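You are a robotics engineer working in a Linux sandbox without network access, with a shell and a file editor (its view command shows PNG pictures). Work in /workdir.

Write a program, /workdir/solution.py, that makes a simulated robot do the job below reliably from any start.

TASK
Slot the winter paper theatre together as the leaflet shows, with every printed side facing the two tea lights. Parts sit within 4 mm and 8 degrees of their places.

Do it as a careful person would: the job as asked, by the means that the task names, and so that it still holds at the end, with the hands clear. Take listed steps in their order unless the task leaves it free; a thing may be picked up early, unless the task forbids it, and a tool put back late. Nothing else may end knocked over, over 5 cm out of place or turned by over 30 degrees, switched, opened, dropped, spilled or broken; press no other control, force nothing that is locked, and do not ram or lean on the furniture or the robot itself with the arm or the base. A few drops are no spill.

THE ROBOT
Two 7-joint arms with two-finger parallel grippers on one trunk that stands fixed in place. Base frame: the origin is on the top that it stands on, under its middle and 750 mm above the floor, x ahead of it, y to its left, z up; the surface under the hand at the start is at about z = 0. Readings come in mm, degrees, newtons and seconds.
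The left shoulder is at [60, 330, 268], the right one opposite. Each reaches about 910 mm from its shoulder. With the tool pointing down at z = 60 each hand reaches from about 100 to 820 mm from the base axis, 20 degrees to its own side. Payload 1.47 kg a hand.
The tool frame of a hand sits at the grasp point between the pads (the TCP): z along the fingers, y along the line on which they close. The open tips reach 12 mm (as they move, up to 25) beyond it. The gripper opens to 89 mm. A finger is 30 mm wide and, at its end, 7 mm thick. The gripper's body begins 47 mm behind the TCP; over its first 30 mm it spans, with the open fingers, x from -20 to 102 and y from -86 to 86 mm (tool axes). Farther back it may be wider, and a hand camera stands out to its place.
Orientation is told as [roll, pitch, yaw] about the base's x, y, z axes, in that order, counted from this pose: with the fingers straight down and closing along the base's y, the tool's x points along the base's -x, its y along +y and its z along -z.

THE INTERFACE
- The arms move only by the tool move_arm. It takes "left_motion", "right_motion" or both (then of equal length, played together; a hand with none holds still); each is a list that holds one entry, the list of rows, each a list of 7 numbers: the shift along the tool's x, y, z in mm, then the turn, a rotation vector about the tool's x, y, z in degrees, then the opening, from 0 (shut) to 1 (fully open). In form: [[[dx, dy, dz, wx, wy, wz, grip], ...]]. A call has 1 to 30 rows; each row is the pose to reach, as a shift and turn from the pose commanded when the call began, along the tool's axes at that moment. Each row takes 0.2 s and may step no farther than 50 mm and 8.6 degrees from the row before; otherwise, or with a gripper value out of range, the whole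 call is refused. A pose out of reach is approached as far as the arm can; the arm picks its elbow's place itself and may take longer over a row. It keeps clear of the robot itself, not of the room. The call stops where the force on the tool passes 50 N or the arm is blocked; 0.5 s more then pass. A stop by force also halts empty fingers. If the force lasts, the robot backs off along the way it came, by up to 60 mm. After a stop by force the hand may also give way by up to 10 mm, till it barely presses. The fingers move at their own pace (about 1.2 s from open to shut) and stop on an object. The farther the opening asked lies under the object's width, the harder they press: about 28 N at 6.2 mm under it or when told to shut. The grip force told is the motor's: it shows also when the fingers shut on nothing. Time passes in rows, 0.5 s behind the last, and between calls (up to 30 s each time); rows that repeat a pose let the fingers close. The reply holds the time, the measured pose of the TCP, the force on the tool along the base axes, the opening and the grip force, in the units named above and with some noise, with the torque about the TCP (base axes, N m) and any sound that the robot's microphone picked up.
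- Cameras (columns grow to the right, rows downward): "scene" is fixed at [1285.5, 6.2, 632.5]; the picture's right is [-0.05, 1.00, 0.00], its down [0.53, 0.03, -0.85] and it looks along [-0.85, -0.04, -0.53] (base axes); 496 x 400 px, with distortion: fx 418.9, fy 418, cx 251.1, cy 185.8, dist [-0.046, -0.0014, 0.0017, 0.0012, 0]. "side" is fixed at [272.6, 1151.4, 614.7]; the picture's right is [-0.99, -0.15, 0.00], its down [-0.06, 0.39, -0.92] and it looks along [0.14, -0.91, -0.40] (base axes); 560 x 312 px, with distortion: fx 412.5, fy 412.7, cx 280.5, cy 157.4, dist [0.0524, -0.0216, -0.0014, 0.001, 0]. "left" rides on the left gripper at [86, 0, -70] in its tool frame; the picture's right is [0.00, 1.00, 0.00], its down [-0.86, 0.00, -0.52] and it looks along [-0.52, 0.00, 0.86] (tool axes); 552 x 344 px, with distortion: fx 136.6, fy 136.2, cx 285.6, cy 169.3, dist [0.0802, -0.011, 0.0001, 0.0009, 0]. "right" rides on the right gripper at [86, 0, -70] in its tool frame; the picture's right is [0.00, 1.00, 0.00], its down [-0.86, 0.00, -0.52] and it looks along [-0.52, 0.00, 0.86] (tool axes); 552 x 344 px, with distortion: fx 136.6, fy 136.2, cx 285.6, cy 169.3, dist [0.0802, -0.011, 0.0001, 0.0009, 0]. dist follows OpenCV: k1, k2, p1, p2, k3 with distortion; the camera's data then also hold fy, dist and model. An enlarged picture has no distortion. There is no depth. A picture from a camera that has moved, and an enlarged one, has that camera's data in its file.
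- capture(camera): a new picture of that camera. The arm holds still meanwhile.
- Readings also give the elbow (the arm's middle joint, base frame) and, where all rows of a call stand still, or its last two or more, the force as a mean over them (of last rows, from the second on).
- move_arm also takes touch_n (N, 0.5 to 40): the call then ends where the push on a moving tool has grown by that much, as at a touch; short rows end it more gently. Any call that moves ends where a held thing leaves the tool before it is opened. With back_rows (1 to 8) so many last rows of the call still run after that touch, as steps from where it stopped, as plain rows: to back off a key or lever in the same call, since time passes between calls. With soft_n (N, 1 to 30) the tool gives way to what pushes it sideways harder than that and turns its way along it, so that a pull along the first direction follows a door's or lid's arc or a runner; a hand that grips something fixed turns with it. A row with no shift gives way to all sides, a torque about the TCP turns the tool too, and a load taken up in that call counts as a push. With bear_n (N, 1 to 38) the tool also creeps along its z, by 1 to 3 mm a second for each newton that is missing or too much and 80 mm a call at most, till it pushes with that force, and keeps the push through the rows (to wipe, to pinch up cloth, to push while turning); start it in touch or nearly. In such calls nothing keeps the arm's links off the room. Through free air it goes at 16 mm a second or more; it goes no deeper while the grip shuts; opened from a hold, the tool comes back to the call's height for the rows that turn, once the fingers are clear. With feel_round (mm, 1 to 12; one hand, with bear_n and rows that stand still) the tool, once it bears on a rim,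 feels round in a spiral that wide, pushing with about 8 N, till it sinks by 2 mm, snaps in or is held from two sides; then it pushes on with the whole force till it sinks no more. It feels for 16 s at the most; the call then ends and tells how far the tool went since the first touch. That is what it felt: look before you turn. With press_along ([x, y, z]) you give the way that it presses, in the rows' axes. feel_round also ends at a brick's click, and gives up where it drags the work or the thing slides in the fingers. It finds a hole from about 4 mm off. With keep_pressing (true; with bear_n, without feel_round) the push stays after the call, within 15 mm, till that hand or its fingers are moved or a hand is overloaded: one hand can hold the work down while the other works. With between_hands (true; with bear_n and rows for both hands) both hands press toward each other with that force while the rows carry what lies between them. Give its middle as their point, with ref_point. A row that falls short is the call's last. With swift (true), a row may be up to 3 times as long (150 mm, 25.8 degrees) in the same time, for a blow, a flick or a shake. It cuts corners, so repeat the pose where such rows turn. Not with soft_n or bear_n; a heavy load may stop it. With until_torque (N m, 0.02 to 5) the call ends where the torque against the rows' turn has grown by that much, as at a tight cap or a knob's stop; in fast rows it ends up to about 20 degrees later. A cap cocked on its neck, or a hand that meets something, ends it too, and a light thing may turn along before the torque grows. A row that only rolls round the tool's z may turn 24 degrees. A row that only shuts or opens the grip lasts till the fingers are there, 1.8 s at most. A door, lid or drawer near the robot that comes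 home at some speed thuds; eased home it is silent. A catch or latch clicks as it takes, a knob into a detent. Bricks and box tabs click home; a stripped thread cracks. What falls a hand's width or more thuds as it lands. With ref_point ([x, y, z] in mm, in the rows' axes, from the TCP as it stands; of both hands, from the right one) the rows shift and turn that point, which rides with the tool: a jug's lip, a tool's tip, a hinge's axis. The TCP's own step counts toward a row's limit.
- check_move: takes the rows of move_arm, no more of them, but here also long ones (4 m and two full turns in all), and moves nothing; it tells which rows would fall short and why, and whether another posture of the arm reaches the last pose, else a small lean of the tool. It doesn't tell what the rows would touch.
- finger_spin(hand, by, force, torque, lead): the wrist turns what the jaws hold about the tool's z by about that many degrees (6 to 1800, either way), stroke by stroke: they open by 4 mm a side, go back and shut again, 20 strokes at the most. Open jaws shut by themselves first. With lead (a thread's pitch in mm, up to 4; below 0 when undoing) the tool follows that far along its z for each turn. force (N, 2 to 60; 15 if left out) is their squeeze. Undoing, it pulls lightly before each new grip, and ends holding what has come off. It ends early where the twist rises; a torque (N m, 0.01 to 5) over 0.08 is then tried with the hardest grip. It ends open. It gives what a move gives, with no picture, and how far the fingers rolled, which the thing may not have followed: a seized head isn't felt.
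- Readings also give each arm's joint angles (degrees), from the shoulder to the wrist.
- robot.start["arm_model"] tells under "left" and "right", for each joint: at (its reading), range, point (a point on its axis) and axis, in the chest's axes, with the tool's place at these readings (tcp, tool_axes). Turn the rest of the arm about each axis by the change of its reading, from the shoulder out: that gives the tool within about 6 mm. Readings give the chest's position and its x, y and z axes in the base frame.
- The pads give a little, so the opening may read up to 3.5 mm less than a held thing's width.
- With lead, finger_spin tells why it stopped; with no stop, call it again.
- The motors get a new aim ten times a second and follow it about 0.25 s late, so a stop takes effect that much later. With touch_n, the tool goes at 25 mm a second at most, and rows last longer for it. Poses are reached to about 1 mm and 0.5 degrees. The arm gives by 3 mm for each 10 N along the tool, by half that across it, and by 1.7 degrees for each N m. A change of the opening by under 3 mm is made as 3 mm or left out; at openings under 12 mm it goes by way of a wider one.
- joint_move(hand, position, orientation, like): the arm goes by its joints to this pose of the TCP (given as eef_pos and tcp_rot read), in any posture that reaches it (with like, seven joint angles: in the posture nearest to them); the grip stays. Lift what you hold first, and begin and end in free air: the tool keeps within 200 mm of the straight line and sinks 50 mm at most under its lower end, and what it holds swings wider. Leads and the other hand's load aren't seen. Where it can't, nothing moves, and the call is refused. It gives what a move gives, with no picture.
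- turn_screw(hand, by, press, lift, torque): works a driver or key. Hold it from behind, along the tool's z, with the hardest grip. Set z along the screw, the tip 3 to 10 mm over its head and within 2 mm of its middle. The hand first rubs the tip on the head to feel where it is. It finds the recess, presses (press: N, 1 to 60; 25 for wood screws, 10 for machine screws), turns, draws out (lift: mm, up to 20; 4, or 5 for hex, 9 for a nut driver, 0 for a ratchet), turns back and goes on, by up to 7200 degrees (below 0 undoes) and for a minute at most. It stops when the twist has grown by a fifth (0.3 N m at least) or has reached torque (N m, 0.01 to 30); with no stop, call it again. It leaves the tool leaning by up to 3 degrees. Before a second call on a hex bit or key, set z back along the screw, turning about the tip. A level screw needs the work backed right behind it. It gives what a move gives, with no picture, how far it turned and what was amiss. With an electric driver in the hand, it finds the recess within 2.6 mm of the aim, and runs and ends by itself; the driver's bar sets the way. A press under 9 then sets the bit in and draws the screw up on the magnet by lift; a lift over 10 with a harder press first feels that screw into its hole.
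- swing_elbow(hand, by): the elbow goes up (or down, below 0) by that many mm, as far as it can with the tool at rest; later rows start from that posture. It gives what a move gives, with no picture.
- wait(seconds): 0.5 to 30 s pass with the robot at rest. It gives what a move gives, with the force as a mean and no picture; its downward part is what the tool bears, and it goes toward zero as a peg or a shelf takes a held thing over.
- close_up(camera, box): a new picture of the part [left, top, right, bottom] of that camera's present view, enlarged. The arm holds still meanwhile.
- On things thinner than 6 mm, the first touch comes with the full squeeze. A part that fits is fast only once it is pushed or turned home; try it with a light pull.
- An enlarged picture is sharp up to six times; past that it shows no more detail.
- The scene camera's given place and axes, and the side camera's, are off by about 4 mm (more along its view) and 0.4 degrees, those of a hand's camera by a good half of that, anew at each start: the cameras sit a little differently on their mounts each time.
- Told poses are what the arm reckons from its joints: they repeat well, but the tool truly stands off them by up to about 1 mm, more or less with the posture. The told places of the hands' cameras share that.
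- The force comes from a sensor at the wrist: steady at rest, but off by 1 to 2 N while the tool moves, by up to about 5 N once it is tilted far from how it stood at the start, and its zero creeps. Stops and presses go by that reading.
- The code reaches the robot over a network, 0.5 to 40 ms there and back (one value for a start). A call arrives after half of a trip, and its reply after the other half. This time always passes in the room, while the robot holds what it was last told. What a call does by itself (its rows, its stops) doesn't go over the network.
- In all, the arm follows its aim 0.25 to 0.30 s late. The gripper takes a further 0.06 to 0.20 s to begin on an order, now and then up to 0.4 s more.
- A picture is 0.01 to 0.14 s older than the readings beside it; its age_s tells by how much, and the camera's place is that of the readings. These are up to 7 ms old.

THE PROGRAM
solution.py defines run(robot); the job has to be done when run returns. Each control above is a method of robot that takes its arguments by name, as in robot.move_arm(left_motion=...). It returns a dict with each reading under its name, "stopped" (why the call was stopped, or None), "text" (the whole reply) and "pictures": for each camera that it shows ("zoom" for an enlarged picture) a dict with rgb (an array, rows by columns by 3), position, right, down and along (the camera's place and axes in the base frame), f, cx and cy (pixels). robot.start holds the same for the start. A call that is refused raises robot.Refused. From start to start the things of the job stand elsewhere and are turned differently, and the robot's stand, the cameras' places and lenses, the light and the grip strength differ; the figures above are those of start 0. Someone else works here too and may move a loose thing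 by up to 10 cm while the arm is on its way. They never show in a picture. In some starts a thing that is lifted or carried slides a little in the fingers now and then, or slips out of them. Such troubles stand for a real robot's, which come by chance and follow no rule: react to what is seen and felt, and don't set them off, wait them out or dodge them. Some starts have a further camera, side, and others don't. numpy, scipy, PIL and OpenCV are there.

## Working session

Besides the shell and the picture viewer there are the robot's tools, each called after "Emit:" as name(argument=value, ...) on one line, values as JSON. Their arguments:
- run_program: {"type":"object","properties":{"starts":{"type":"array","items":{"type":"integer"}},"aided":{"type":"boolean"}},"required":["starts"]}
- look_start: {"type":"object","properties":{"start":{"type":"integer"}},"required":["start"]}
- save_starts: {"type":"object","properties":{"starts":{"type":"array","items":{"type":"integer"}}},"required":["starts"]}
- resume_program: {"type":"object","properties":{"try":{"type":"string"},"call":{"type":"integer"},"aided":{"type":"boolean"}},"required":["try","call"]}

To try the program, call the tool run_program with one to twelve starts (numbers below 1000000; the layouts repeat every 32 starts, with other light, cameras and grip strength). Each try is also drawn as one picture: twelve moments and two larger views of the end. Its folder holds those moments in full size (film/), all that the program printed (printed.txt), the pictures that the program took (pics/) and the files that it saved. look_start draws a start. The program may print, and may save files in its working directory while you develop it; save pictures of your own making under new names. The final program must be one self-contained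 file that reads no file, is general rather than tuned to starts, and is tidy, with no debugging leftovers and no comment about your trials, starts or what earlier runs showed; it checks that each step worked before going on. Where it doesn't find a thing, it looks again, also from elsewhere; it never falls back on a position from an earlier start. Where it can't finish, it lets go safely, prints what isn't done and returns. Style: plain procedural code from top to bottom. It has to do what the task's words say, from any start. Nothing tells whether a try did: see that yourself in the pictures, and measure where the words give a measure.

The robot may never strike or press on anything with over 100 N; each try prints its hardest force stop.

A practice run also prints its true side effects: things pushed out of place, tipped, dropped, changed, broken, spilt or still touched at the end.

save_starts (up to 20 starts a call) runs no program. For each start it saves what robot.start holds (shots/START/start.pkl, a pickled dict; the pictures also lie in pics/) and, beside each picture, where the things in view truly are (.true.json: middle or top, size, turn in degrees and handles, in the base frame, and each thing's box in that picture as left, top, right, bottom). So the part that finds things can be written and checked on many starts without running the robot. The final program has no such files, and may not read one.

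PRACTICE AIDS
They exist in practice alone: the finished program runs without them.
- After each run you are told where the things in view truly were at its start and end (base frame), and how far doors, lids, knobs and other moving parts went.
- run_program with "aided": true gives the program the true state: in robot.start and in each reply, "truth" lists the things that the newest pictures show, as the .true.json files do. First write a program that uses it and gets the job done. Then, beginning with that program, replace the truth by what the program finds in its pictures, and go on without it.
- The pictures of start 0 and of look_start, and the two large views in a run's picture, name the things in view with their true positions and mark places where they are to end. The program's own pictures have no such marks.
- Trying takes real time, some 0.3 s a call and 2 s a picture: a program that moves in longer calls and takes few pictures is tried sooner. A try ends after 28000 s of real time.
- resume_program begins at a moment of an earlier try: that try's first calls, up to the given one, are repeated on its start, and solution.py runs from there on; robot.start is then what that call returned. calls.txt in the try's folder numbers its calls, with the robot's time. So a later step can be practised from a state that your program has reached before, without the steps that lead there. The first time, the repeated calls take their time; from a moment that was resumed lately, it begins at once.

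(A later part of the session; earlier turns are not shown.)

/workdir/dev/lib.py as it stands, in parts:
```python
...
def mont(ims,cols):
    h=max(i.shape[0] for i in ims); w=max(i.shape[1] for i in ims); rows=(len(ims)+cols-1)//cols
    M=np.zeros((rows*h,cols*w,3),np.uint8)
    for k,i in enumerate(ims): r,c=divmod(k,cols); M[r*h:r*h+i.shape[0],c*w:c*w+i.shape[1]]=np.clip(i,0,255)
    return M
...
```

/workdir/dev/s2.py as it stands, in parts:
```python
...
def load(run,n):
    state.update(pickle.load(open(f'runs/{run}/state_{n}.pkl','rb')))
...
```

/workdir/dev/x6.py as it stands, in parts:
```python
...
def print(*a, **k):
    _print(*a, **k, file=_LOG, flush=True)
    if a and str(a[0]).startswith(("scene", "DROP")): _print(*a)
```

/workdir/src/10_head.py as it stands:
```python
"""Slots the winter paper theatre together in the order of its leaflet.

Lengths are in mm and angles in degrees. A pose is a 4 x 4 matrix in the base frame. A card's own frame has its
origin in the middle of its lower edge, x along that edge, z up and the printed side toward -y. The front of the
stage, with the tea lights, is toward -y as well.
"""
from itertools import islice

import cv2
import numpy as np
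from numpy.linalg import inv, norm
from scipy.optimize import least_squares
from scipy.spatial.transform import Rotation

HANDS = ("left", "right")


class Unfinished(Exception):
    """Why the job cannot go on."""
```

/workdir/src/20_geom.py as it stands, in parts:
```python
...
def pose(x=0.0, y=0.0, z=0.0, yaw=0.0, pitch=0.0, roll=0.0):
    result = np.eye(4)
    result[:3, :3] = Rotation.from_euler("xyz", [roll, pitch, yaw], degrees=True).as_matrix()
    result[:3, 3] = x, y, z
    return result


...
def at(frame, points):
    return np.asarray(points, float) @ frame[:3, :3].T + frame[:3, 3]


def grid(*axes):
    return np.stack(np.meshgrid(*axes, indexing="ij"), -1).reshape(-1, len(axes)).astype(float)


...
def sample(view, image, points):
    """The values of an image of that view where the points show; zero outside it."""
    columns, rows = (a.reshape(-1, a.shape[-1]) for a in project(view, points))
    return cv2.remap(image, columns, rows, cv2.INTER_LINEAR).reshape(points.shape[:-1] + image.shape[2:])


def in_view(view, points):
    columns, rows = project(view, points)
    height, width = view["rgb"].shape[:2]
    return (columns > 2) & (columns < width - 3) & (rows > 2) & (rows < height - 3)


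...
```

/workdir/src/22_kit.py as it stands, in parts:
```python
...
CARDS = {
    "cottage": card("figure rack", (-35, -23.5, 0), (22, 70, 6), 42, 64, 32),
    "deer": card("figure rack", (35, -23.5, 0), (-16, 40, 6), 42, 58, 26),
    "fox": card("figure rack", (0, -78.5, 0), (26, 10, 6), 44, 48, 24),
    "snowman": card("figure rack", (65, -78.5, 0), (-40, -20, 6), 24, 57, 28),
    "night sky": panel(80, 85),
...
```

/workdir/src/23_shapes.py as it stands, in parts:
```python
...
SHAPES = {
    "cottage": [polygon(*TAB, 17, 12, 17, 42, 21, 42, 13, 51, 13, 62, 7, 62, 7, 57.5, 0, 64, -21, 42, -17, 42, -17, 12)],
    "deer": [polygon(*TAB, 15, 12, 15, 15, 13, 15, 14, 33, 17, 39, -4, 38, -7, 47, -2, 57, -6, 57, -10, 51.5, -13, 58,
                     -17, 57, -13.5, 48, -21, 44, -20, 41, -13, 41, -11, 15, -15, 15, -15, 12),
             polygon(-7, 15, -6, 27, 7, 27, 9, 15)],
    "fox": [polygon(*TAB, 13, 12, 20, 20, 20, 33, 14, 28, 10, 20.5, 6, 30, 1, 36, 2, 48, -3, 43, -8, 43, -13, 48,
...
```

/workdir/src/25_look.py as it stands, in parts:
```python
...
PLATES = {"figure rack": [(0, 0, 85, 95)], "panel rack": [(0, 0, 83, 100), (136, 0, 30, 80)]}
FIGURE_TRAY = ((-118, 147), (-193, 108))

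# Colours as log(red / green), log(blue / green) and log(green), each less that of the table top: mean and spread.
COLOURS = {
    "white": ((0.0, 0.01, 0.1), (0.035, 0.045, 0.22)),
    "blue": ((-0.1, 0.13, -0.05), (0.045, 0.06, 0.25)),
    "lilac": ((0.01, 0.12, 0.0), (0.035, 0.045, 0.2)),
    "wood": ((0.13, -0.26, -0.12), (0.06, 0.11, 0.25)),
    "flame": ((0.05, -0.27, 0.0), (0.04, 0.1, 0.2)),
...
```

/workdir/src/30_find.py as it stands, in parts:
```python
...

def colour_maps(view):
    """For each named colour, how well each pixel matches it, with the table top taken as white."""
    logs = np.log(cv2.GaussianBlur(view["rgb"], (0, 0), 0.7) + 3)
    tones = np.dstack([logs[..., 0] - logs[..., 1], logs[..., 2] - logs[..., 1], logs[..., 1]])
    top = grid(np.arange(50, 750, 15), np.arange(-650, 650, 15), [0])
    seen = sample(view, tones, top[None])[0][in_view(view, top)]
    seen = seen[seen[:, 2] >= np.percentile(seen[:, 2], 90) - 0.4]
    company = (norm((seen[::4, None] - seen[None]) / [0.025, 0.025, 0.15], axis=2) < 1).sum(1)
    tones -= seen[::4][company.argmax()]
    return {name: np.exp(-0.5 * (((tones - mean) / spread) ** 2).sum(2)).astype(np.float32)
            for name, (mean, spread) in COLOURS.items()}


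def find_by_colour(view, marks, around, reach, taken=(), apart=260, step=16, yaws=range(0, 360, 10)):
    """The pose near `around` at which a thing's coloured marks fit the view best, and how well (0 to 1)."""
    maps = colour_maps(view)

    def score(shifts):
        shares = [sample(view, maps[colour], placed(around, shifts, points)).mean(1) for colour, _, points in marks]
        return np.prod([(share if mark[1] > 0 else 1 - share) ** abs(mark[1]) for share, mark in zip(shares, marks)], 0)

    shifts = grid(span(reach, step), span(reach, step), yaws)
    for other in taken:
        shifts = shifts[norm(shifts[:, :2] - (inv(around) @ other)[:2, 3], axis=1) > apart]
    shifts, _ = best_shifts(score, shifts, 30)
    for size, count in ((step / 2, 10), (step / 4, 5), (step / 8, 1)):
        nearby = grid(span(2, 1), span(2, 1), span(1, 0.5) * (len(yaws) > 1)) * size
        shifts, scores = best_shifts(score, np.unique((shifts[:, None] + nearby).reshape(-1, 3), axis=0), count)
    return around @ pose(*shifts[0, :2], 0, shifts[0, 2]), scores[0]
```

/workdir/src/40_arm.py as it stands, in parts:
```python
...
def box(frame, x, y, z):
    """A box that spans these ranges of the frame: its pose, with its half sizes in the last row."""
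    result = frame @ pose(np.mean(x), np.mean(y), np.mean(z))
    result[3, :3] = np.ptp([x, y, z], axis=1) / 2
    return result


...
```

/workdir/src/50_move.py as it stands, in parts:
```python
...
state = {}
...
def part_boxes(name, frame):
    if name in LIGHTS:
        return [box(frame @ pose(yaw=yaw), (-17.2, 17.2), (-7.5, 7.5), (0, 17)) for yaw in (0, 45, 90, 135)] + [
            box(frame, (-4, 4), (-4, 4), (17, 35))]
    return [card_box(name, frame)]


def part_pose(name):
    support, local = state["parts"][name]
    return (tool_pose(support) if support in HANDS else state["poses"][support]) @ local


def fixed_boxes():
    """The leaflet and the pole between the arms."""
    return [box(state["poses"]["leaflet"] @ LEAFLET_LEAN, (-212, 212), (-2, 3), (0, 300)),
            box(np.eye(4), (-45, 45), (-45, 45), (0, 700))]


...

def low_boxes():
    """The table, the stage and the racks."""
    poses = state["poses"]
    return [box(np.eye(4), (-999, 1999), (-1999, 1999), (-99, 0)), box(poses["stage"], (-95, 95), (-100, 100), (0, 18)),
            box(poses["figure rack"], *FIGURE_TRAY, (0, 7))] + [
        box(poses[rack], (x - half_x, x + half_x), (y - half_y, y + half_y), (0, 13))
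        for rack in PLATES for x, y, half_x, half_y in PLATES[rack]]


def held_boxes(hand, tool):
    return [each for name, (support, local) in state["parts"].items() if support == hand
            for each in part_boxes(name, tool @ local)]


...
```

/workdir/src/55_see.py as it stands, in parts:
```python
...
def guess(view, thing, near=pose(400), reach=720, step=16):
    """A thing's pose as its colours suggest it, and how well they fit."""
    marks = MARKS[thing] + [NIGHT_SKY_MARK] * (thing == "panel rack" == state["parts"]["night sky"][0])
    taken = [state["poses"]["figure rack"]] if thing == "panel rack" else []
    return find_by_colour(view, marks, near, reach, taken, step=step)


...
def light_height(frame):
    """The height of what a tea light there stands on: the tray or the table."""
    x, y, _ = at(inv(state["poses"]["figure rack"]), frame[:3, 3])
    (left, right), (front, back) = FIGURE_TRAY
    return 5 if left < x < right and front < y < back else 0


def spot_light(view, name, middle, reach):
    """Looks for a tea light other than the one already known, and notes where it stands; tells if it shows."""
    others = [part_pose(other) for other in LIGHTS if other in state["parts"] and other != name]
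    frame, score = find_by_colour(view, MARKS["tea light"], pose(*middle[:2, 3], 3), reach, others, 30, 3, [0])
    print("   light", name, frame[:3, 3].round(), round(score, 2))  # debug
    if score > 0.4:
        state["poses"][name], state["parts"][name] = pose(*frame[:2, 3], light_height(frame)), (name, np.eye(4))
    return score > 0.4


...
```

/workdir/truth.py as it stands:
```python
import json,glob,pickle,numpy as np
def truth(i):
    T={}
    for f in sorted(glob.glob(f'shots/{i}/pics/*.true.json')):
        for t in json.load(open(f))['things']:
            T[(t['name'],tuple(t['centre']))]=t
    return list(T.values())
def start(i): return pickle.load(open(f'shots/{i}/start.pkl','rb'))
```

```bash
cd /workdir && ls runs/022_start*/drop* | wc -l && cat > dev/g0.py <<'E'
exec(open('/workdir/dev/lib.py').read())
NAMES = {"cottage": "cottage", "deer": "deer", "fox": "fox", "snowman": "snowman", "sleigh": "sleigh", "night sky": "night sky", "hill": "hill", "forest": "forest", "icicles": "icicle", "curtain": "curtain", "first comb": "comb", "second comb": "comb", "moon crest": "moon", "star crest": "star"}
DROPS=sorted(glob.glob('/workdir/runs/022_start*/drop*.pkl'))
def loadd(f):
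    d=pickle.load(open(f,'rb'))
    if state.get('_run')!=f.rsplit('/',1)[0]:
        state.update(pickle.load(open(f.rsplit('/',1)[0]+'/state_a.pkl','rb')),_run=f.rsplit('/',1)[0])
    state.update(d['state'])
    for v in d['views']: v['rgb']=cv2.imdecode(v['rgb'],1).astype(np.float32)
    L=[t for t in d['truth'] if NAMES[d['name']] in t['name']]
    d['t']=min(L,key=lambda t:norm(np.array(t['centre'])[:2]-d['spot'][:2])) if L else None
    return d
E
cat > dev/g1.py <<'E'
exec(open('/workdir/dev/g0.py').read())
for i,f in enumerate(DROPS):
    d=loadd(f); t=d['t']
    print(i,f.split('/')[-2][4:],d['name'],[v['rgb'].shape[:2] for v in d['views']], None if t is None else (np.round(np.array(t['centre'])-np.r_[d['spot'][:2],0]),t['yaw'],t['tilt'],t['size']))
E
python dev/g1.py
```

```text
45
0 start0 cottage [(347, 552), (347, 552), (347, 552), (394, 496)] (array([-43.,  -7.,   2.]), 106.0, 90, [42.0, 3.0, 64.0])
1 start0 deer [(347, 552), (347, 552), (347, 552), (394, 496)] (array([-10.,  40.,  10.]), -131.0, 80, [38.0, 3.0, 58.0])
2 start0 fox [(347, 552), (347, 552), (347, 552), (394, 496)] (array([-2.,  2., 37.]), 135.0, 0, [33.0, 3.0, 48.0])
3 start0 snowman [(347, 552), (347, 552), (347, 552), (394, 496)] (array([-12.,  33.,   9.]), -142.0, 81, [24.0, 3.0, 57.0])
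4 start0 night sky [(347, 552), (347, 552), (347, 552), (394, 496)] (array([-42., -46.,  13.]), 137.0, 92, [150.0, 3.0, 112.0])
5 start0 icicles [(347, 552), (347, 552), (347, 552), (394, 496)] (array([43., 53., 12.]), 130.0, 93, [150.0, 3.0, 112.0])
6 start0 curtain [(347, 552), (347, 552), (347, 552), (394, 496)] (array([-27., -48.,  20.]), 129.0, 90, [150.0, 3.0, 112.0])
7 start0 first comb [(347, 552), (347, 552), (347, 552), (394, 496)] (array([ 13., -12.,  15.]), -133.0, 90, [140.0, 3.0, 30.0])
8 start0 second comb [(347, 552), (347, 552), (347, 552), (394, 496)] (array([ 1., -1., 34.]), -115.0, 3, [140.0, 3.0, 30.0])
9 start0 moon crest [(347, 552), (347, 552), (347, 552), (394, 496)] None
10 start0 star crest [(347, 552), (347, 552), (347, 552), (394, 496)] (array([-0.,  0., 36.]), 135.0, 0, [146.0, 3.0, 45.0])
11 start0 sleigh [(347, 552), (347, 552), (347, 552), (394, 496)] (array([ -9., -20.,  21.]), 144.0, 90, [42.0, 3.0, 35.0])
12 start11 cottage [(347, 552), (347, 552), (347, 552), (394, 496)] (array([ 0.,  1., 45.]), 90.0, 0, [42.0, 3.0, 64.0])
13 start11 fox [(347, 552), (347, 552), (347, 552), (394, 496)] (array([-2.,  4., 42.]), 108.0, 0, [33.0, 3.0, 48.0])
14 start11 snowman [(347, 552), (347, 552), (347, 552), (394, 496)] (array([-1.,  1., 42.]), 90.0, 0, [24.0, 3.0, 57.0])
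15 start11 night sky [(347, 552), (347, 552), (347, 552), (394, 496)] (array([-61.,  31.,  13.]), 81.0, 92, [150.0, 3.0, 112.0])
16 start11 hill [(347, 552), (347, 552), (347, 552), (394, 496)] (array([-54.,  17.,  30.]), 67.0, 92, [150.0, 3.0, 112.0])
17 start11 forest [(347, 552), (347, 552), (347, 552), (394, 496)] (array([66., 30., 25.]), 93.0, 109, [150.0, 3.0, 112.0])
18 start11 icicles [(347, 552), (347, 552), (347, 552), (394, 496)] (array([60., 23., 25.]), 108.0, 108, [150.0, 3.0, 112.0])
19 start11 curtain [(347, 552), (347, 552), (347, 552), (394, 496)] (array([  0., -70.,  80.]), 84.0, 9, [150.0, 3.0, 112.0])
20 start11 first comb [(347, 552), (347, 552), (347, 552), (394, 496)] (array([ -8., -15.,  20.]), 154.0, 90, [140.0, 3.0, 30.0])
21 start11 second comb [(347, 552), (347, 552), (347, 552), (394, 496)] (array([ -8., -17.,  22.]), 152.0, 99, [140.0, 3.0, 30.0])
22 start11 moon crest [(347, 552), (347, 552), (347, 552), (394, 496)] None
23 start11 star crest [(347, 552), (347, 552), (347, 552), (394, 496)] (array([-1.,  1., 38.]), 89.0, 2, [146.0, 3.0, 45.0])
24 start11 sleigh [(347, 552), (347, 552), (347, 552), (394, 496)] (array([-1.,  1., 31.]), 90.0, 0, [42.0, 3.0, 35.0])
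25 start14 cottage [(347, 552), (347, 552), (347, 552), (394, 496)] (array([-31.,  -3.,  21.]), 90.0, 80, [42.0, 3.0, 64.0])
26 start14 deer [(347, 552), (347, 552), (347, 552), (394, 496)] (array([ 1., -4., 47.]), 69.0, 3, [38.0, 3.0, 58.0])
27 start14 fox [(347, 552), (347, 552), (347, 552), (394, 496)] (array([-0.,  3., 42.]), 89.0, 0, [33.0, 3.0, 48.0])
28 start14 snowman [(347, 552), (347, 552), (347, 552), (394, 496)] (array([-31.,   8.,  15.]), 76.0, 90, [24.0, 3.0, 57.0])
29 start14 night sky [(347, 552), (347, 552), (347, 552), (394, 496)] (array([-62.,   4.,  13.]), 87.0, 92, [150.0, 3.0, 112.0])
30 start14 forest [(347, 552), (347, 552), (347, 552), (394, 496)] (array([43., -4., 63.]), 91.0, 47, [150.0, 3.0, 112.0])
31 start14 second comb [(347, 552), (347, 552), (347, 552), (394, 496)] (array([-47.,   3.,  28.]), 176.0, 0, [140.0, 3.0, 30.0])
32 start14 moon crest [(347, 552), (347, 552), (347, 552), (394, 496)] None
33 start14 star crest [(347, 552), (347, 552), (347, 552), (394, 496)] (array([-29.,   2.,  20.]), 89.0, 90, [146.0, 3.0, 45.0])
34 start14 sleigh [(347, 552), (347, 552), (347, 552), (394, 496)] (array([30.,  5., 23.]), 124.0, 90, [42.0, 3.0, 35.0])
35 start3 fox [(347, 552), (347, 552), (347, 552), (394, 496)] (array([ -2., -46.,   7.]), -161.0, 104, [33.0, 3.0, 48.0])
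36 start3 hill [(347, 552), (347, 552), (347, 552), (394, 496)] (array([ 41., -28.,  22.]), 42.0, 69, [150.0, 3.0, 112.0])
37 start3 forest [(347, 552), (347, 552), (347, 552), (394, 496)] (array([ 55., -17.,  32.]), 72.0, 78, [150.0, 3.0, 112.0])
38 start3 icicles [(347, 552), (347, 552), (347, 552), (394, 496)] (array([ 37., -12.,  41.]), 74.0, 84, [150.0, 3.0, 112.0])
39 start3 curtain [(347, 552), (347, 552), (347, 552), (394, 496)] (array([-79., -36.,  23.]), 90.0, 103, [150.0, 3.0, 112.0])
40 start3 first comb [(347, 552), (347, 552), (347, 552), (394, 496)] (array([ -0., -13.,  15.]), 173.0, 90, [140.0, 3.0, 30.0])
41 start3 second comb [(347, 552), (347, 552), (347, 552), (394, 496)] (array([-12., -34.,  21.]), 158.0, 92, [140.0, 3.0, 30.0])
42 start3 moon crest [(347, 552), (347, 552), (347, 552), (394, 496)] None
43 start3 star crest [(347, 552), (347, 552), (347, 552), (394, 496)] (array([ 1.,  1., 38.]), 104.0, 2, [146.0, 3.0, 45.0])
44 start3 sleigh [(347, 552), (347, 552), (347, 552), (394, 496)] (array([29.,  6., 12.]), 89.0, 109, [42.0, 3.0, 35.0])
```

```bash
cd /workdir && cat > dev/g2.py <<'E'
exec(open('/workdir/dev/g0.py').read())
ims=[]
for i in map(int,sys.argv[1:]):
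    d=loadd(DROPS[i]); ims+=[cv2.resize(v['rgb'],None,fx=.85,fy=.85,interpolation=cv2.INTER_AREA) for v in d['views']]
wr('g2.png',mont(ims,4))
E
python dev/g2.py 0 3 26 36
```

```text
(no output)
```

View /workdir/v/g2.png

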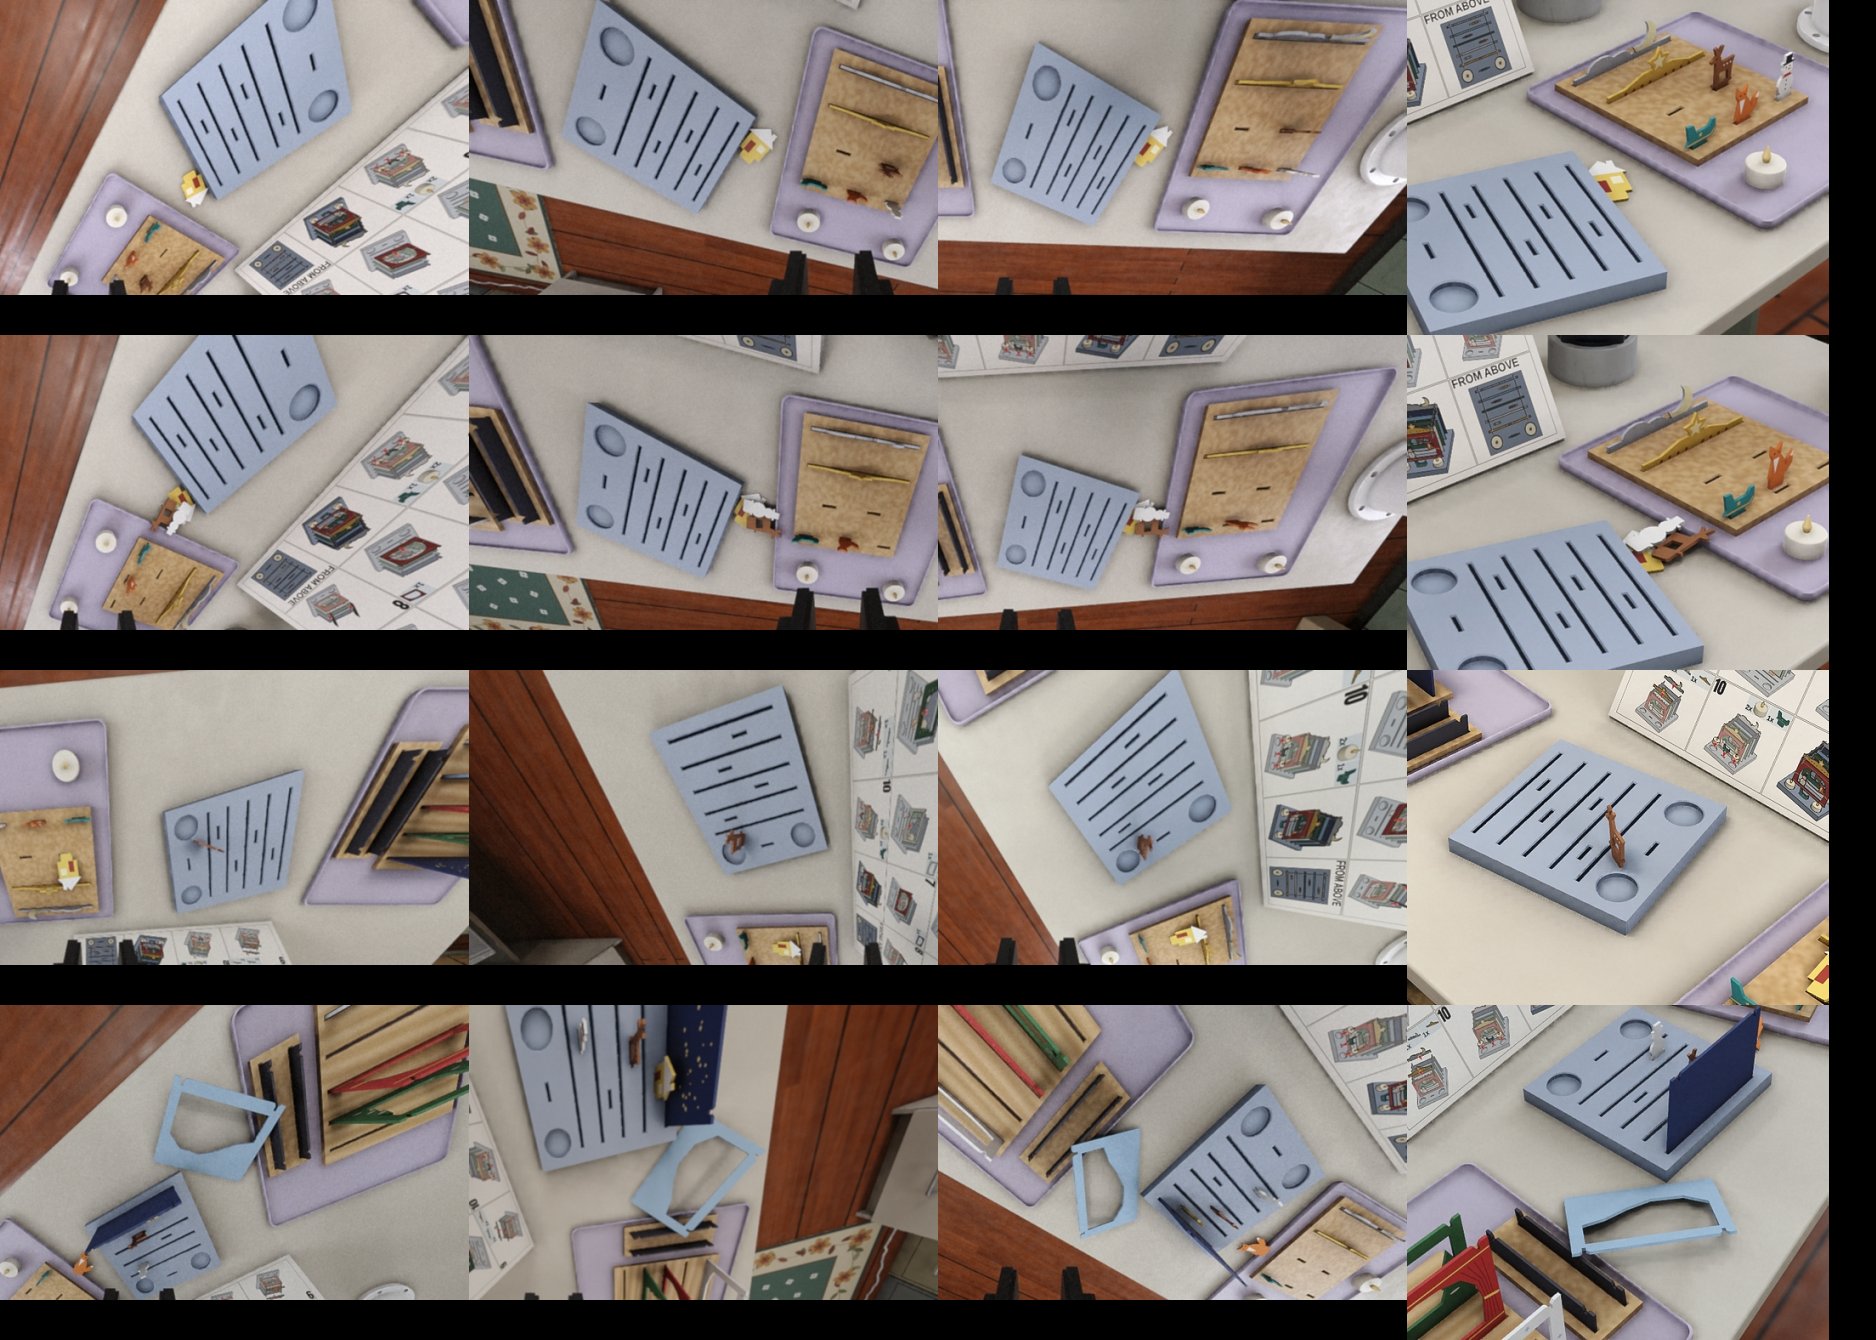

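```bash
cd /workdir && cat > dev/g3.py <<'E'
exec(open('/workdir/dev/g0.py').read())
def ortho(v,F,x,y,z,s=2):
    P=grid(np.arange(y[1],y[0],-1/s),np.arange(x[0],x[1],1/s),[z])[:,[1,0,2]].reshape(int((y[1]-y[0])*s),-1,3)
    im=sample(v,v['rgb'],at(F,P)).copy()
    for gx in range(int(np.ceil(x[0]/50))*50,x[1],50):
        cv2.line(im,(int((gx-x[0])*s),0),(int((gx-x[0])*s),im.shape[0]),(255,0,0),1); cv2.putText(im,str(gx),(int((gx-x[0])*s)+2,12),0,.4,(0,0,255),1)
    for gy in range(int(np.ceil(y[0]/50))*50,y[1],50):
        cv2.line(im,(0,int((y[1]-gy)*s)),(im.shape[1],int((y[1]-gy)*s)),(255,0,0),1); cv2.putText(im,str(gy),(2,int((y[1]-gy)*s)-2),0,.4,(0,0,255),1)
    return im
ims=[]
for i,k,th,x,y in [(7,0,'panel rack',(-130,220),(-170,200)),(20,1,'panel rack',(-130,220),(-170,200)),(12,0,'figure rack',(-150,200),(-220,150)),(25,1,'figure rack',(-150,200),(-220,150)),(40,3,'panel rack',(-130,220),(-170,200)),(29,2,'panel rack',(-130,220),(-170,200))]:
    d=loadd(DROPS[i]); ims.append(ortho(d['views'][k],state['poses'][th],x,y,10,1.7))
wr('g3.png',mont(ims,3))
E
sed -i 's/\.reshape(int((y\[1\]-y\[0\])\*s),-1,3)/.reshape(len(np.arange(y[1],y[0],-1\/s)),-1,3)/' dev/g3.py; python dev/g3.py; python - <<'E'
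import sys; sys.path.insert(0,'/workdir')
from truth import truth
for i in (0,3,5,11):
    print([(t['name'],t['centre'],t['size'],t['yaw']) for t in truth(i) if 'tray' in t['name'] or 'rack' in t['name'] or 'table' in t['name']])
E
```

```text
[]
[]
[]
[]
```

View /workdir/v/g3.png

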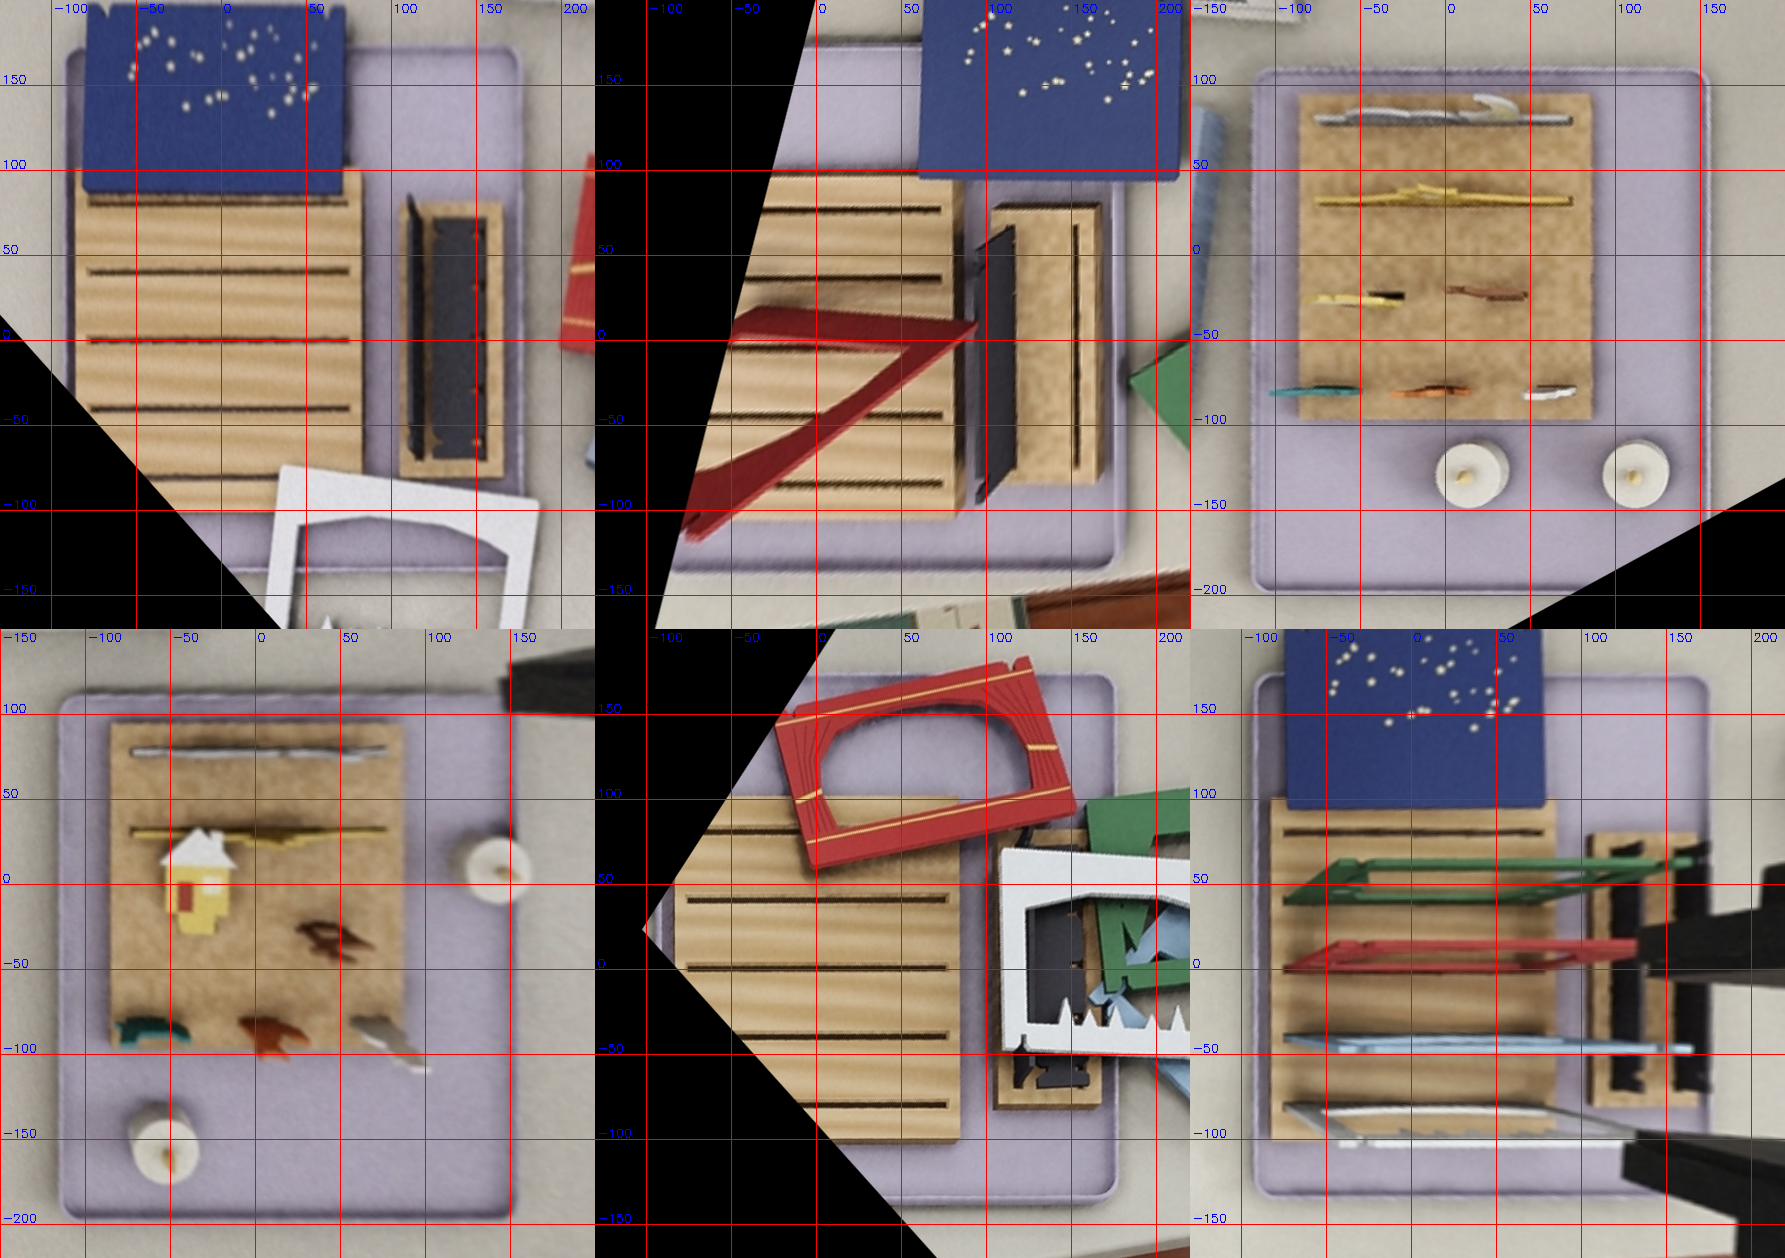

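```bash
cd /workdir && python - <<'E'
import re
p='src/25_look.py'; s=open(p).read()
s=s.replace("FIGURE_TRAY = ((-118, 147), (-193, 108))\n","# The trays that carry them: middle (x, y) and half sizes.\nTRAYS = {\"figure rack\": (20, -44, 135, 155), \"panel rack\": (42, 18, 135, 155)}\n")
open(p,'w').write(s)
p='src/50_move.py'; s=open(p).read()
old=s[s.index('def low_boxes():'):s.index('def held_boxes')]
new='''def grounds():
    """The table, the stage, and the racks' plates, trays and trays' rims: each as its colour and its box."""
    poses = state["poses"]
    found = [("table", box(np.eye(4), (-999, 1999), (-1999, 1999), (-99, 0))),
             ("stage", box(poses["stage"], (-95, 95), (-100, 100), (0, 18)))]
    for rack, (x, y, half_x, half_y) in TRAYS.items():
        tray = poses[rack] @ pose(x, y)
        found.append(("tray", box(tray, (-half_x, half_x), (-half_y, half_y), (0, 5))))
        for side in (-1, 1):
            found.append(("tray", box(tray, (side * half_x, side * (half_x - 4)), (-half_y, half_y), (0, 11))))
            found.append(("tray", box(tray, (-half_x, half_x), (side * half_y, side * (half_y - 4)), (0, 11))))
        found += [("wood", box(poses[rack] @ pose(x, y), (-half_x, half_x), (-half_y, half_y), (0, 13)))
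                  for x, y, half_x, half_y in PLATES[rack]]
    return found


def low_boxes():
    return [each for _, each in grounds()]


'''
s=s.replace(old,new); open(p,'w').write(s)
p='src/55_see.py'; s=open(p).read()
old=s[s.index('    x, y, _ = at(inv(state["poses"]["figure rack"]), frame[:3, 3])'):s.index('def spot_light')]
new='''    x, y, half_x, half_y = TRAYS["figure rack"]
    off = np.abs(at(inv(state["poses"]["figure rack"] @ pose(x, y)), frame[:3, 3]))
    return 5 if off[0] < half_x and off[1] < half_y else 0


'''
s=s.replace(old,new); open(p,'w').write(s)
p='src/30_find.py'; s=open(p).read()
old=s[s.index('def colour_maps'):s.index('def find_by_colour')]
new='''def tones_of(view):
    """Each pixel's log(red / green), log(blue / green) and log(green), less those of the table top."""
    logs = np.log(cv2.GaussianBlur(view["rgb"], (0, 0), 0.7) + 3)
    tones = np.dstack([logs[..., 0] - logs[..., 1], logs[..., 2] - logs[..., 1], logs[..., 1]])
    top = grid(np.arange(50, 750, 15), np.arange(-650, 650, 15), [0])
    seen = sample(view, tones, top[None])[0][in_view(view, top)]
    seen = seen[seen[:, 2] >= np.percentile(seen[:, 2], 90) - 0.4]
    company = (norm((seen[::4, None] - seen[None]) / [0.025, 0.025, 0.15], axis=2) < 1).sum(1)
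    return tones - seen[::4][company.argmax()]


def colour_maps(view):
    """For each named colour, how well each pixel matches it."""
    tones = tones_of(view)
    return {name: np.exp(-0.5 * (((tones - mean) / spread) ** 2).sum(2)).astype(np.float32)
            for name, (mean, spread) in COLOURS.items()}


'''
s=s.replace(old,new); open(p,'w').write(s)
E
cat > src/57_loose.py <<'E'


# ---------------------------------------------------------------- finding a card that lies or hangs anyhow

@cache
def depth_map(name):
    """How deep each point of the card's plane lies inside its outline, in steps of 0.25 mm from (-110, -35)."""
    mask = np.zeros((720, 880), np.uint8)
    cv2.fillPoly(mask, [np.int32((corners + [110, 35]) * 32) for corners in SHAPES[name]], 1, shift=3)
    return (cv2.distanceTransform(mask, cv2.DIST_L2, 5) - cv2.distanceTransform(1 - mask, cv2.DIST_L2, 5)) / 4


def depth_inside(name, points):
    """How deep the points, in the card's frame, lie inside its outline; below 0 outside it."""
    columns, rows = np.moveaxis(np.clip(np.rint((points[..., ::2] + [110, 35]) * 4), 0, [879, 719]).astype(int), -1, 0)
    return depth_map(name)[rows, columns]


def scenery(without):
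    """All that is known to be there: each thing's name, a box round it, and for a card its pose."""
    found = [(colour, each, None) for colour, each in grounds()]
    found += [("robot", each, None) for each in fixed_boxes()]
    for name in state["parts"].keys() - {without}:
        frame = part_pose(name)
        found += [(name, each, frame if name in CARDS else None) for each in part_boxes(name, frame)]
    return found


def render(view, things):
    """For each pixel, how far along the view the nearest of the things is, and its number."""
    height, width = view["rgb"].shape[:2]
    rows, columns = np.mgrid[0.5:height:2, 0.5:width:2]
    rays = np.dstack([columns - view["cx"], rows - view["cy"], np.full(rows.shape, view["f"])]) / view["f"]
    rays, eye = rays @ view["pose"][:3, :3].T, view["pose"][:3, 3]
    distances, numbers = np.full(rows.shape, 3000.0), np.full(rows.shape, -1)
    for number, (name, each, frame) in enumerate(things):
        start, ways = (eye - each[:3, 3]) @ each[:3, :3], np.moveaxis(rays @ each[:3, :3], 2, 0) + 1e-9
        middles, halves = -start[:, None, None] / ways, each[3, :3, None, None] / np.abs(ways)
        enter, leave = (middles - halves).max(0), (middles + halves).min(0)
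        hit = (enter < leave) & (enter > 0) & (enter < distances)
        if frame is not None:
            passing = eye + np.linspace(enter[hit], leave[hit], 7)[..., None] * rays[hit]
            hit[hit] = (depth_inside(name, at(inv(frame), passing)) > 0).any(0)
        distances[hit], numbers[hit] = enter[hit], number
    return [each.repeat(2, 0).repeat(2, 1)[:height, :width] for each in (distances, numbers)]
E
sed -i 's/^from itertools import islice/from functools import cache\nfrom itertools import islice/' src/10_head.py
cat > dev/g4.py <<'E'
exec(open('/workdir/dev/g0.py').read())
S={}; ims=[]
for i,f in enumerate(DROPS):
    d=loadd(f); things=scenery(d['name'])
    for k,v in enumerate(d['views']):
        t0=time.time(); dist,num=render(v,things); T=tones_of(v); dt=time.time()-t0
        names=np.array([t[0] for t in things]+['none'])
        for n in set(names):
            m=np.isin(num,np.flatnonzero(names==n)).astype(np.uint8); m=cv2.erode(m,np.ones((3,3),np.uint8))>0
            if m.sum()>20:
                x=T[m]; S.setdefault(n,[]).append((i,k,m.sum(),x[np.random.choice(len(x),min(len(x),400),replace=False)]))
        if i in (3,36):
            e=(num!=np.roll(num,1,0))|(num!=np.roll(num,1,1)); im=v['rgb'].copy(); im[e]=(255,0,255); ims.append(im)
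print(dt); pickle.dump(S,open('dev/tones.pkl','wb')); wr('g4.png',mont(ims,4))
E
time python dev/g4.py
```

```text
0.15256547927856445
real	0m29.882s
user	0m29.824s
sys	0m0.196s
```

View /workdir/v/g4.png

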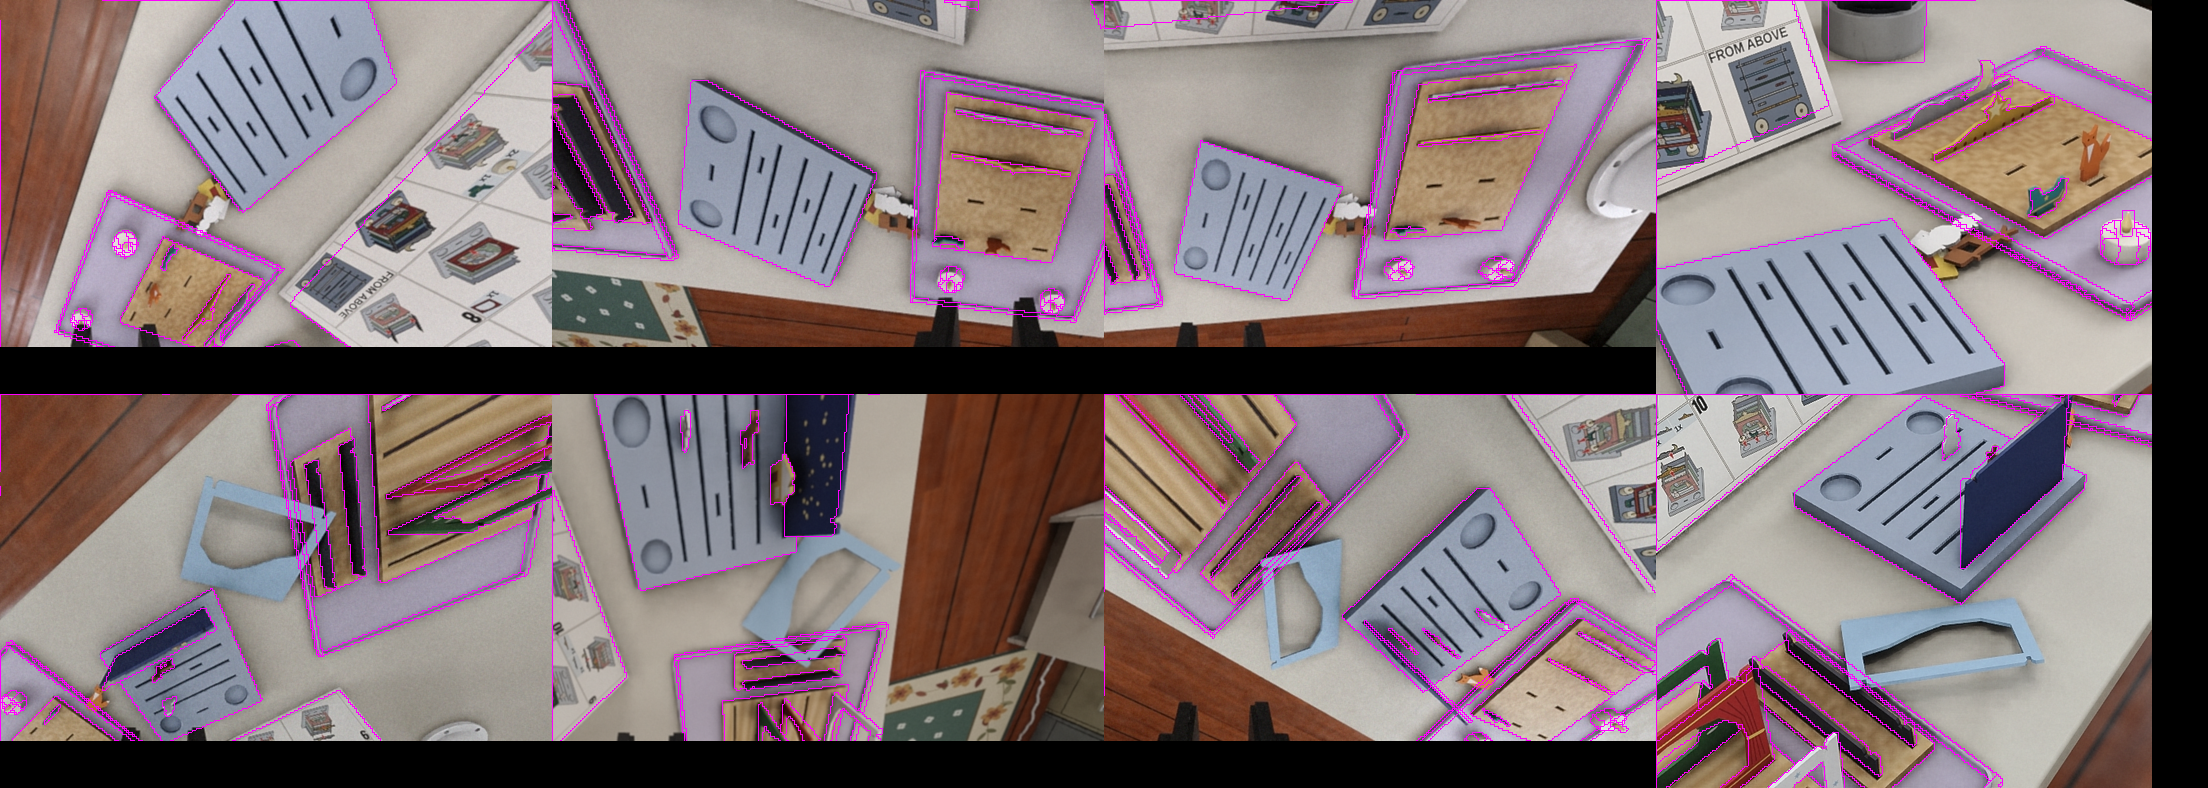

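```bash
cd /workdir && grep leaflet runs/022_start*/log.txt && cat > dev/g5.py <<'E'
exec(open('/workdir/dev/lib.py').read())
S=pickle.load(open('dev/tones.pkl','rb'))
ims=[]
for n in sorted(S):
    if n in('none','robot'): continue
    X=np.concatenate([s[3] for s in S[n]]); I=np.concatenate([[s[0]]*len(s[3]) for s in S[n]])
    med=np.median(X,0); mad=1.48*np.median(np.abs(X-med),0)
    print(f"{n:16s}",len(X),med,mad,' | ',*[np.median(X[(I>=a)&(I<b)],0) for a,b in((0,12),(12,25),(25,35),(35,45)) if ((I>=a)&(I<b)).any()])
E
python dev/g5.py
```

```text
runs/022_start0/log.txt:leaflet [ 290. -184.] 134 0.88
runs/022_start0/log.txt:leaflet [ 287. -194.] 134 0.93 0.85
runs/022_start11/log.txt:leaflet [ 322. -114.] 87 0.7
runs/022_start11/log.txt:leaflet [ 332. -110.] 86 0.91 0.74
runs/022_start14/log.txt:leaflet [ 348. -144.] 91 0.76
runs/022_start14/log.txt:leaflet [ 346. -148.] 91 0.91 0.69
runs/022_start3/log.txt:leaflet [328.  22.] 89 0.86
runs/022_start3/log.txt:leaflet [323.  17.] 88 0.9 0.59
cottage          3872 [ 0.08 -0.21 -0.5 ] [0.08 0.35 0.4 ]  |  [ 0.08 -0.21 -0.5 ]
curtain          16730 [ 0.75 -0.07 -1.15] [0.53 0.15 0.65]  |  [ 0.82 -0.01 -1.3 ] [ 0.85 -0.05 -1.28] [ 0.26 -0.09 -0.97] [ 0.66 -0.15 -0.99]
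deer             15498 [ 0.35 -0.23 -0.93] [0.08 0.1  0.39]  |  [ 0.47 -0.37 -1.14] [ 0.35 -0.24 -0.82] [ 0.47 -0.4  -1.01] [ 0.32 -0.14 -1.11]
first comb       27236 [ 0.02  0.12 -1.33] [0.04 0.08 0.53]  |  [ 0.04  0.12 -1.66] [ 0.01  0.15 -1.25] [ 0.01  0.13 -1.37] [ 0.01  0.06 -1.21]
first tea light  32530 [ 0.  -0.   0.1] [0.02 0.02 0.14]  |  [-0.   -0.    0.12] [-0.   -0.    0.12] [ 0.   -0.01  0.1 ] [ 0.01 -0.01 -0.03]
forest           18952 [-0.4  -0.28 -0.88] [0.16 0.1  0.31]  |  [-0.44 -0.24 -0.84] [-0.38 -0.33 -1.  ] [-0.35 -0.3  -0.89] [-0.37 -0.34 -0.93]
fox              3084 [ 0.59 -0.6  -0.77] [0.13 0.13 0.28]  |  [ 0.59 -0.59 -0.79] [ 0.59 -0.61 -0.75] [ 0.58 -0.6  -0.74]
hill             23224 [-0.2   0.19 -0.42] [0.08 0.05 0.36]  |  [-0.23  0.2  -0.54] [-0.16  0.17 -0.6 ] [-0.19  0.18 -0.24]
icicles          11018 [-0.    0.04 -0.15] [0.03 0.03 0.28]  |  [-0.02  0.05 -0.26] [ 0.01  0.03 -0.2 ] [ 0.    0.05 -0.18] [-0.01  0.04 -0.08]
moon crest       14188 [ 0.02  0.03 -0.47] [0.03 0.05 0.35]  |  [ 0.02  0.03 -0.58] [ 0.01  0.04 -0.32] [ 0.03  0.03 -0.51] [ 0.02  0.04 -0.37]
night sky        15598 [-0.14  0.51 -1.43] [0.06 0.09 0.29]  |  [-0.06  0.41 -1.64] [-0.07  0.43 -1.71] [-0.16  0.53 -1.41]
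second comb      30626 [ 0.03  0.12 -1.6 ] [0.04 0.06 0.47]  |  [ 0.03  0.13 -1.75] [ 0.02  0.13 -1.52] [ 0.03  0.11 -1.6 ] [ 0.04  0.08 -1.5 ]
second tea light 29806 [-0.   -0.    0.11] [0.02 0.02 0.13]  |  [-0.  -0.   0.1] [-0.    0.    0.12] [-0.    0.    0.13] [ 0.   -0.    0.07]
sleigh           14671 [-0.56  0.   -0.63] [0.3  0.08 0.24]  |  [-0.55 -0.01 -0.67] [-0.58  0.02 -0.58] [-0.59  0.   -0.63] [-0.52  0.   -0.63]
snowman          11076 [-0.02  0.05 -0.18] [0.03 0.03 0.18]  |  [ 0.02  0.01 -0.19] [ 0.02  0.02 -0.1 ] [ 0.02  0.03 -0.14] [-0.03  0.06 -0.19]
stage            70800 [-0.09  0.15 -0.16] [0.02 0.02 0.17]  |  [-0.09  0.15 -0.2 ] [-0.09  0.15 -0.14] [-0.09  0.15 -0.13] [-0.09  0.15 -0.16]
star crest       16882 [ 0.2  -0.65 -0.43] [0.09 0.24 0.33]  |  [ 0.24 -0.72 -0.6 ] [ 0.17 -0.61 -0.3 ] [ 0.19 -0.62 -0.43] [ 0.18 -0.64 -0.39]
table            72000 [ 0.   -0.01 -0.06] [0.01 0.02 0.19]  |  [ 0.   -0.01 -0.08] [ 0.   -0.01 -0.07] [ 0.   -0.01 -0.03] [ 0.01 -0.01 -0.07]
tray             72000 [ 0.02  0.14 -0.15] [0.02 0.02 0.18]  |  [ 0.02  0.15 -0.2 ] [ 0.02  0.15 -0.15] [ 0.02  0.14 -0.12] [ 0.03  0.14 -0.15]
wood             72000 [ 0.14 -0.24 -0.2 ] [0.03 0.06 0.19]  |  [ 0.15 -0.25 -0.25] [ 0.14 -0.25 -0.18] [ 0.13 -0.23 -0.2 ] [ 0.14 -0.22 -0.16]
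```

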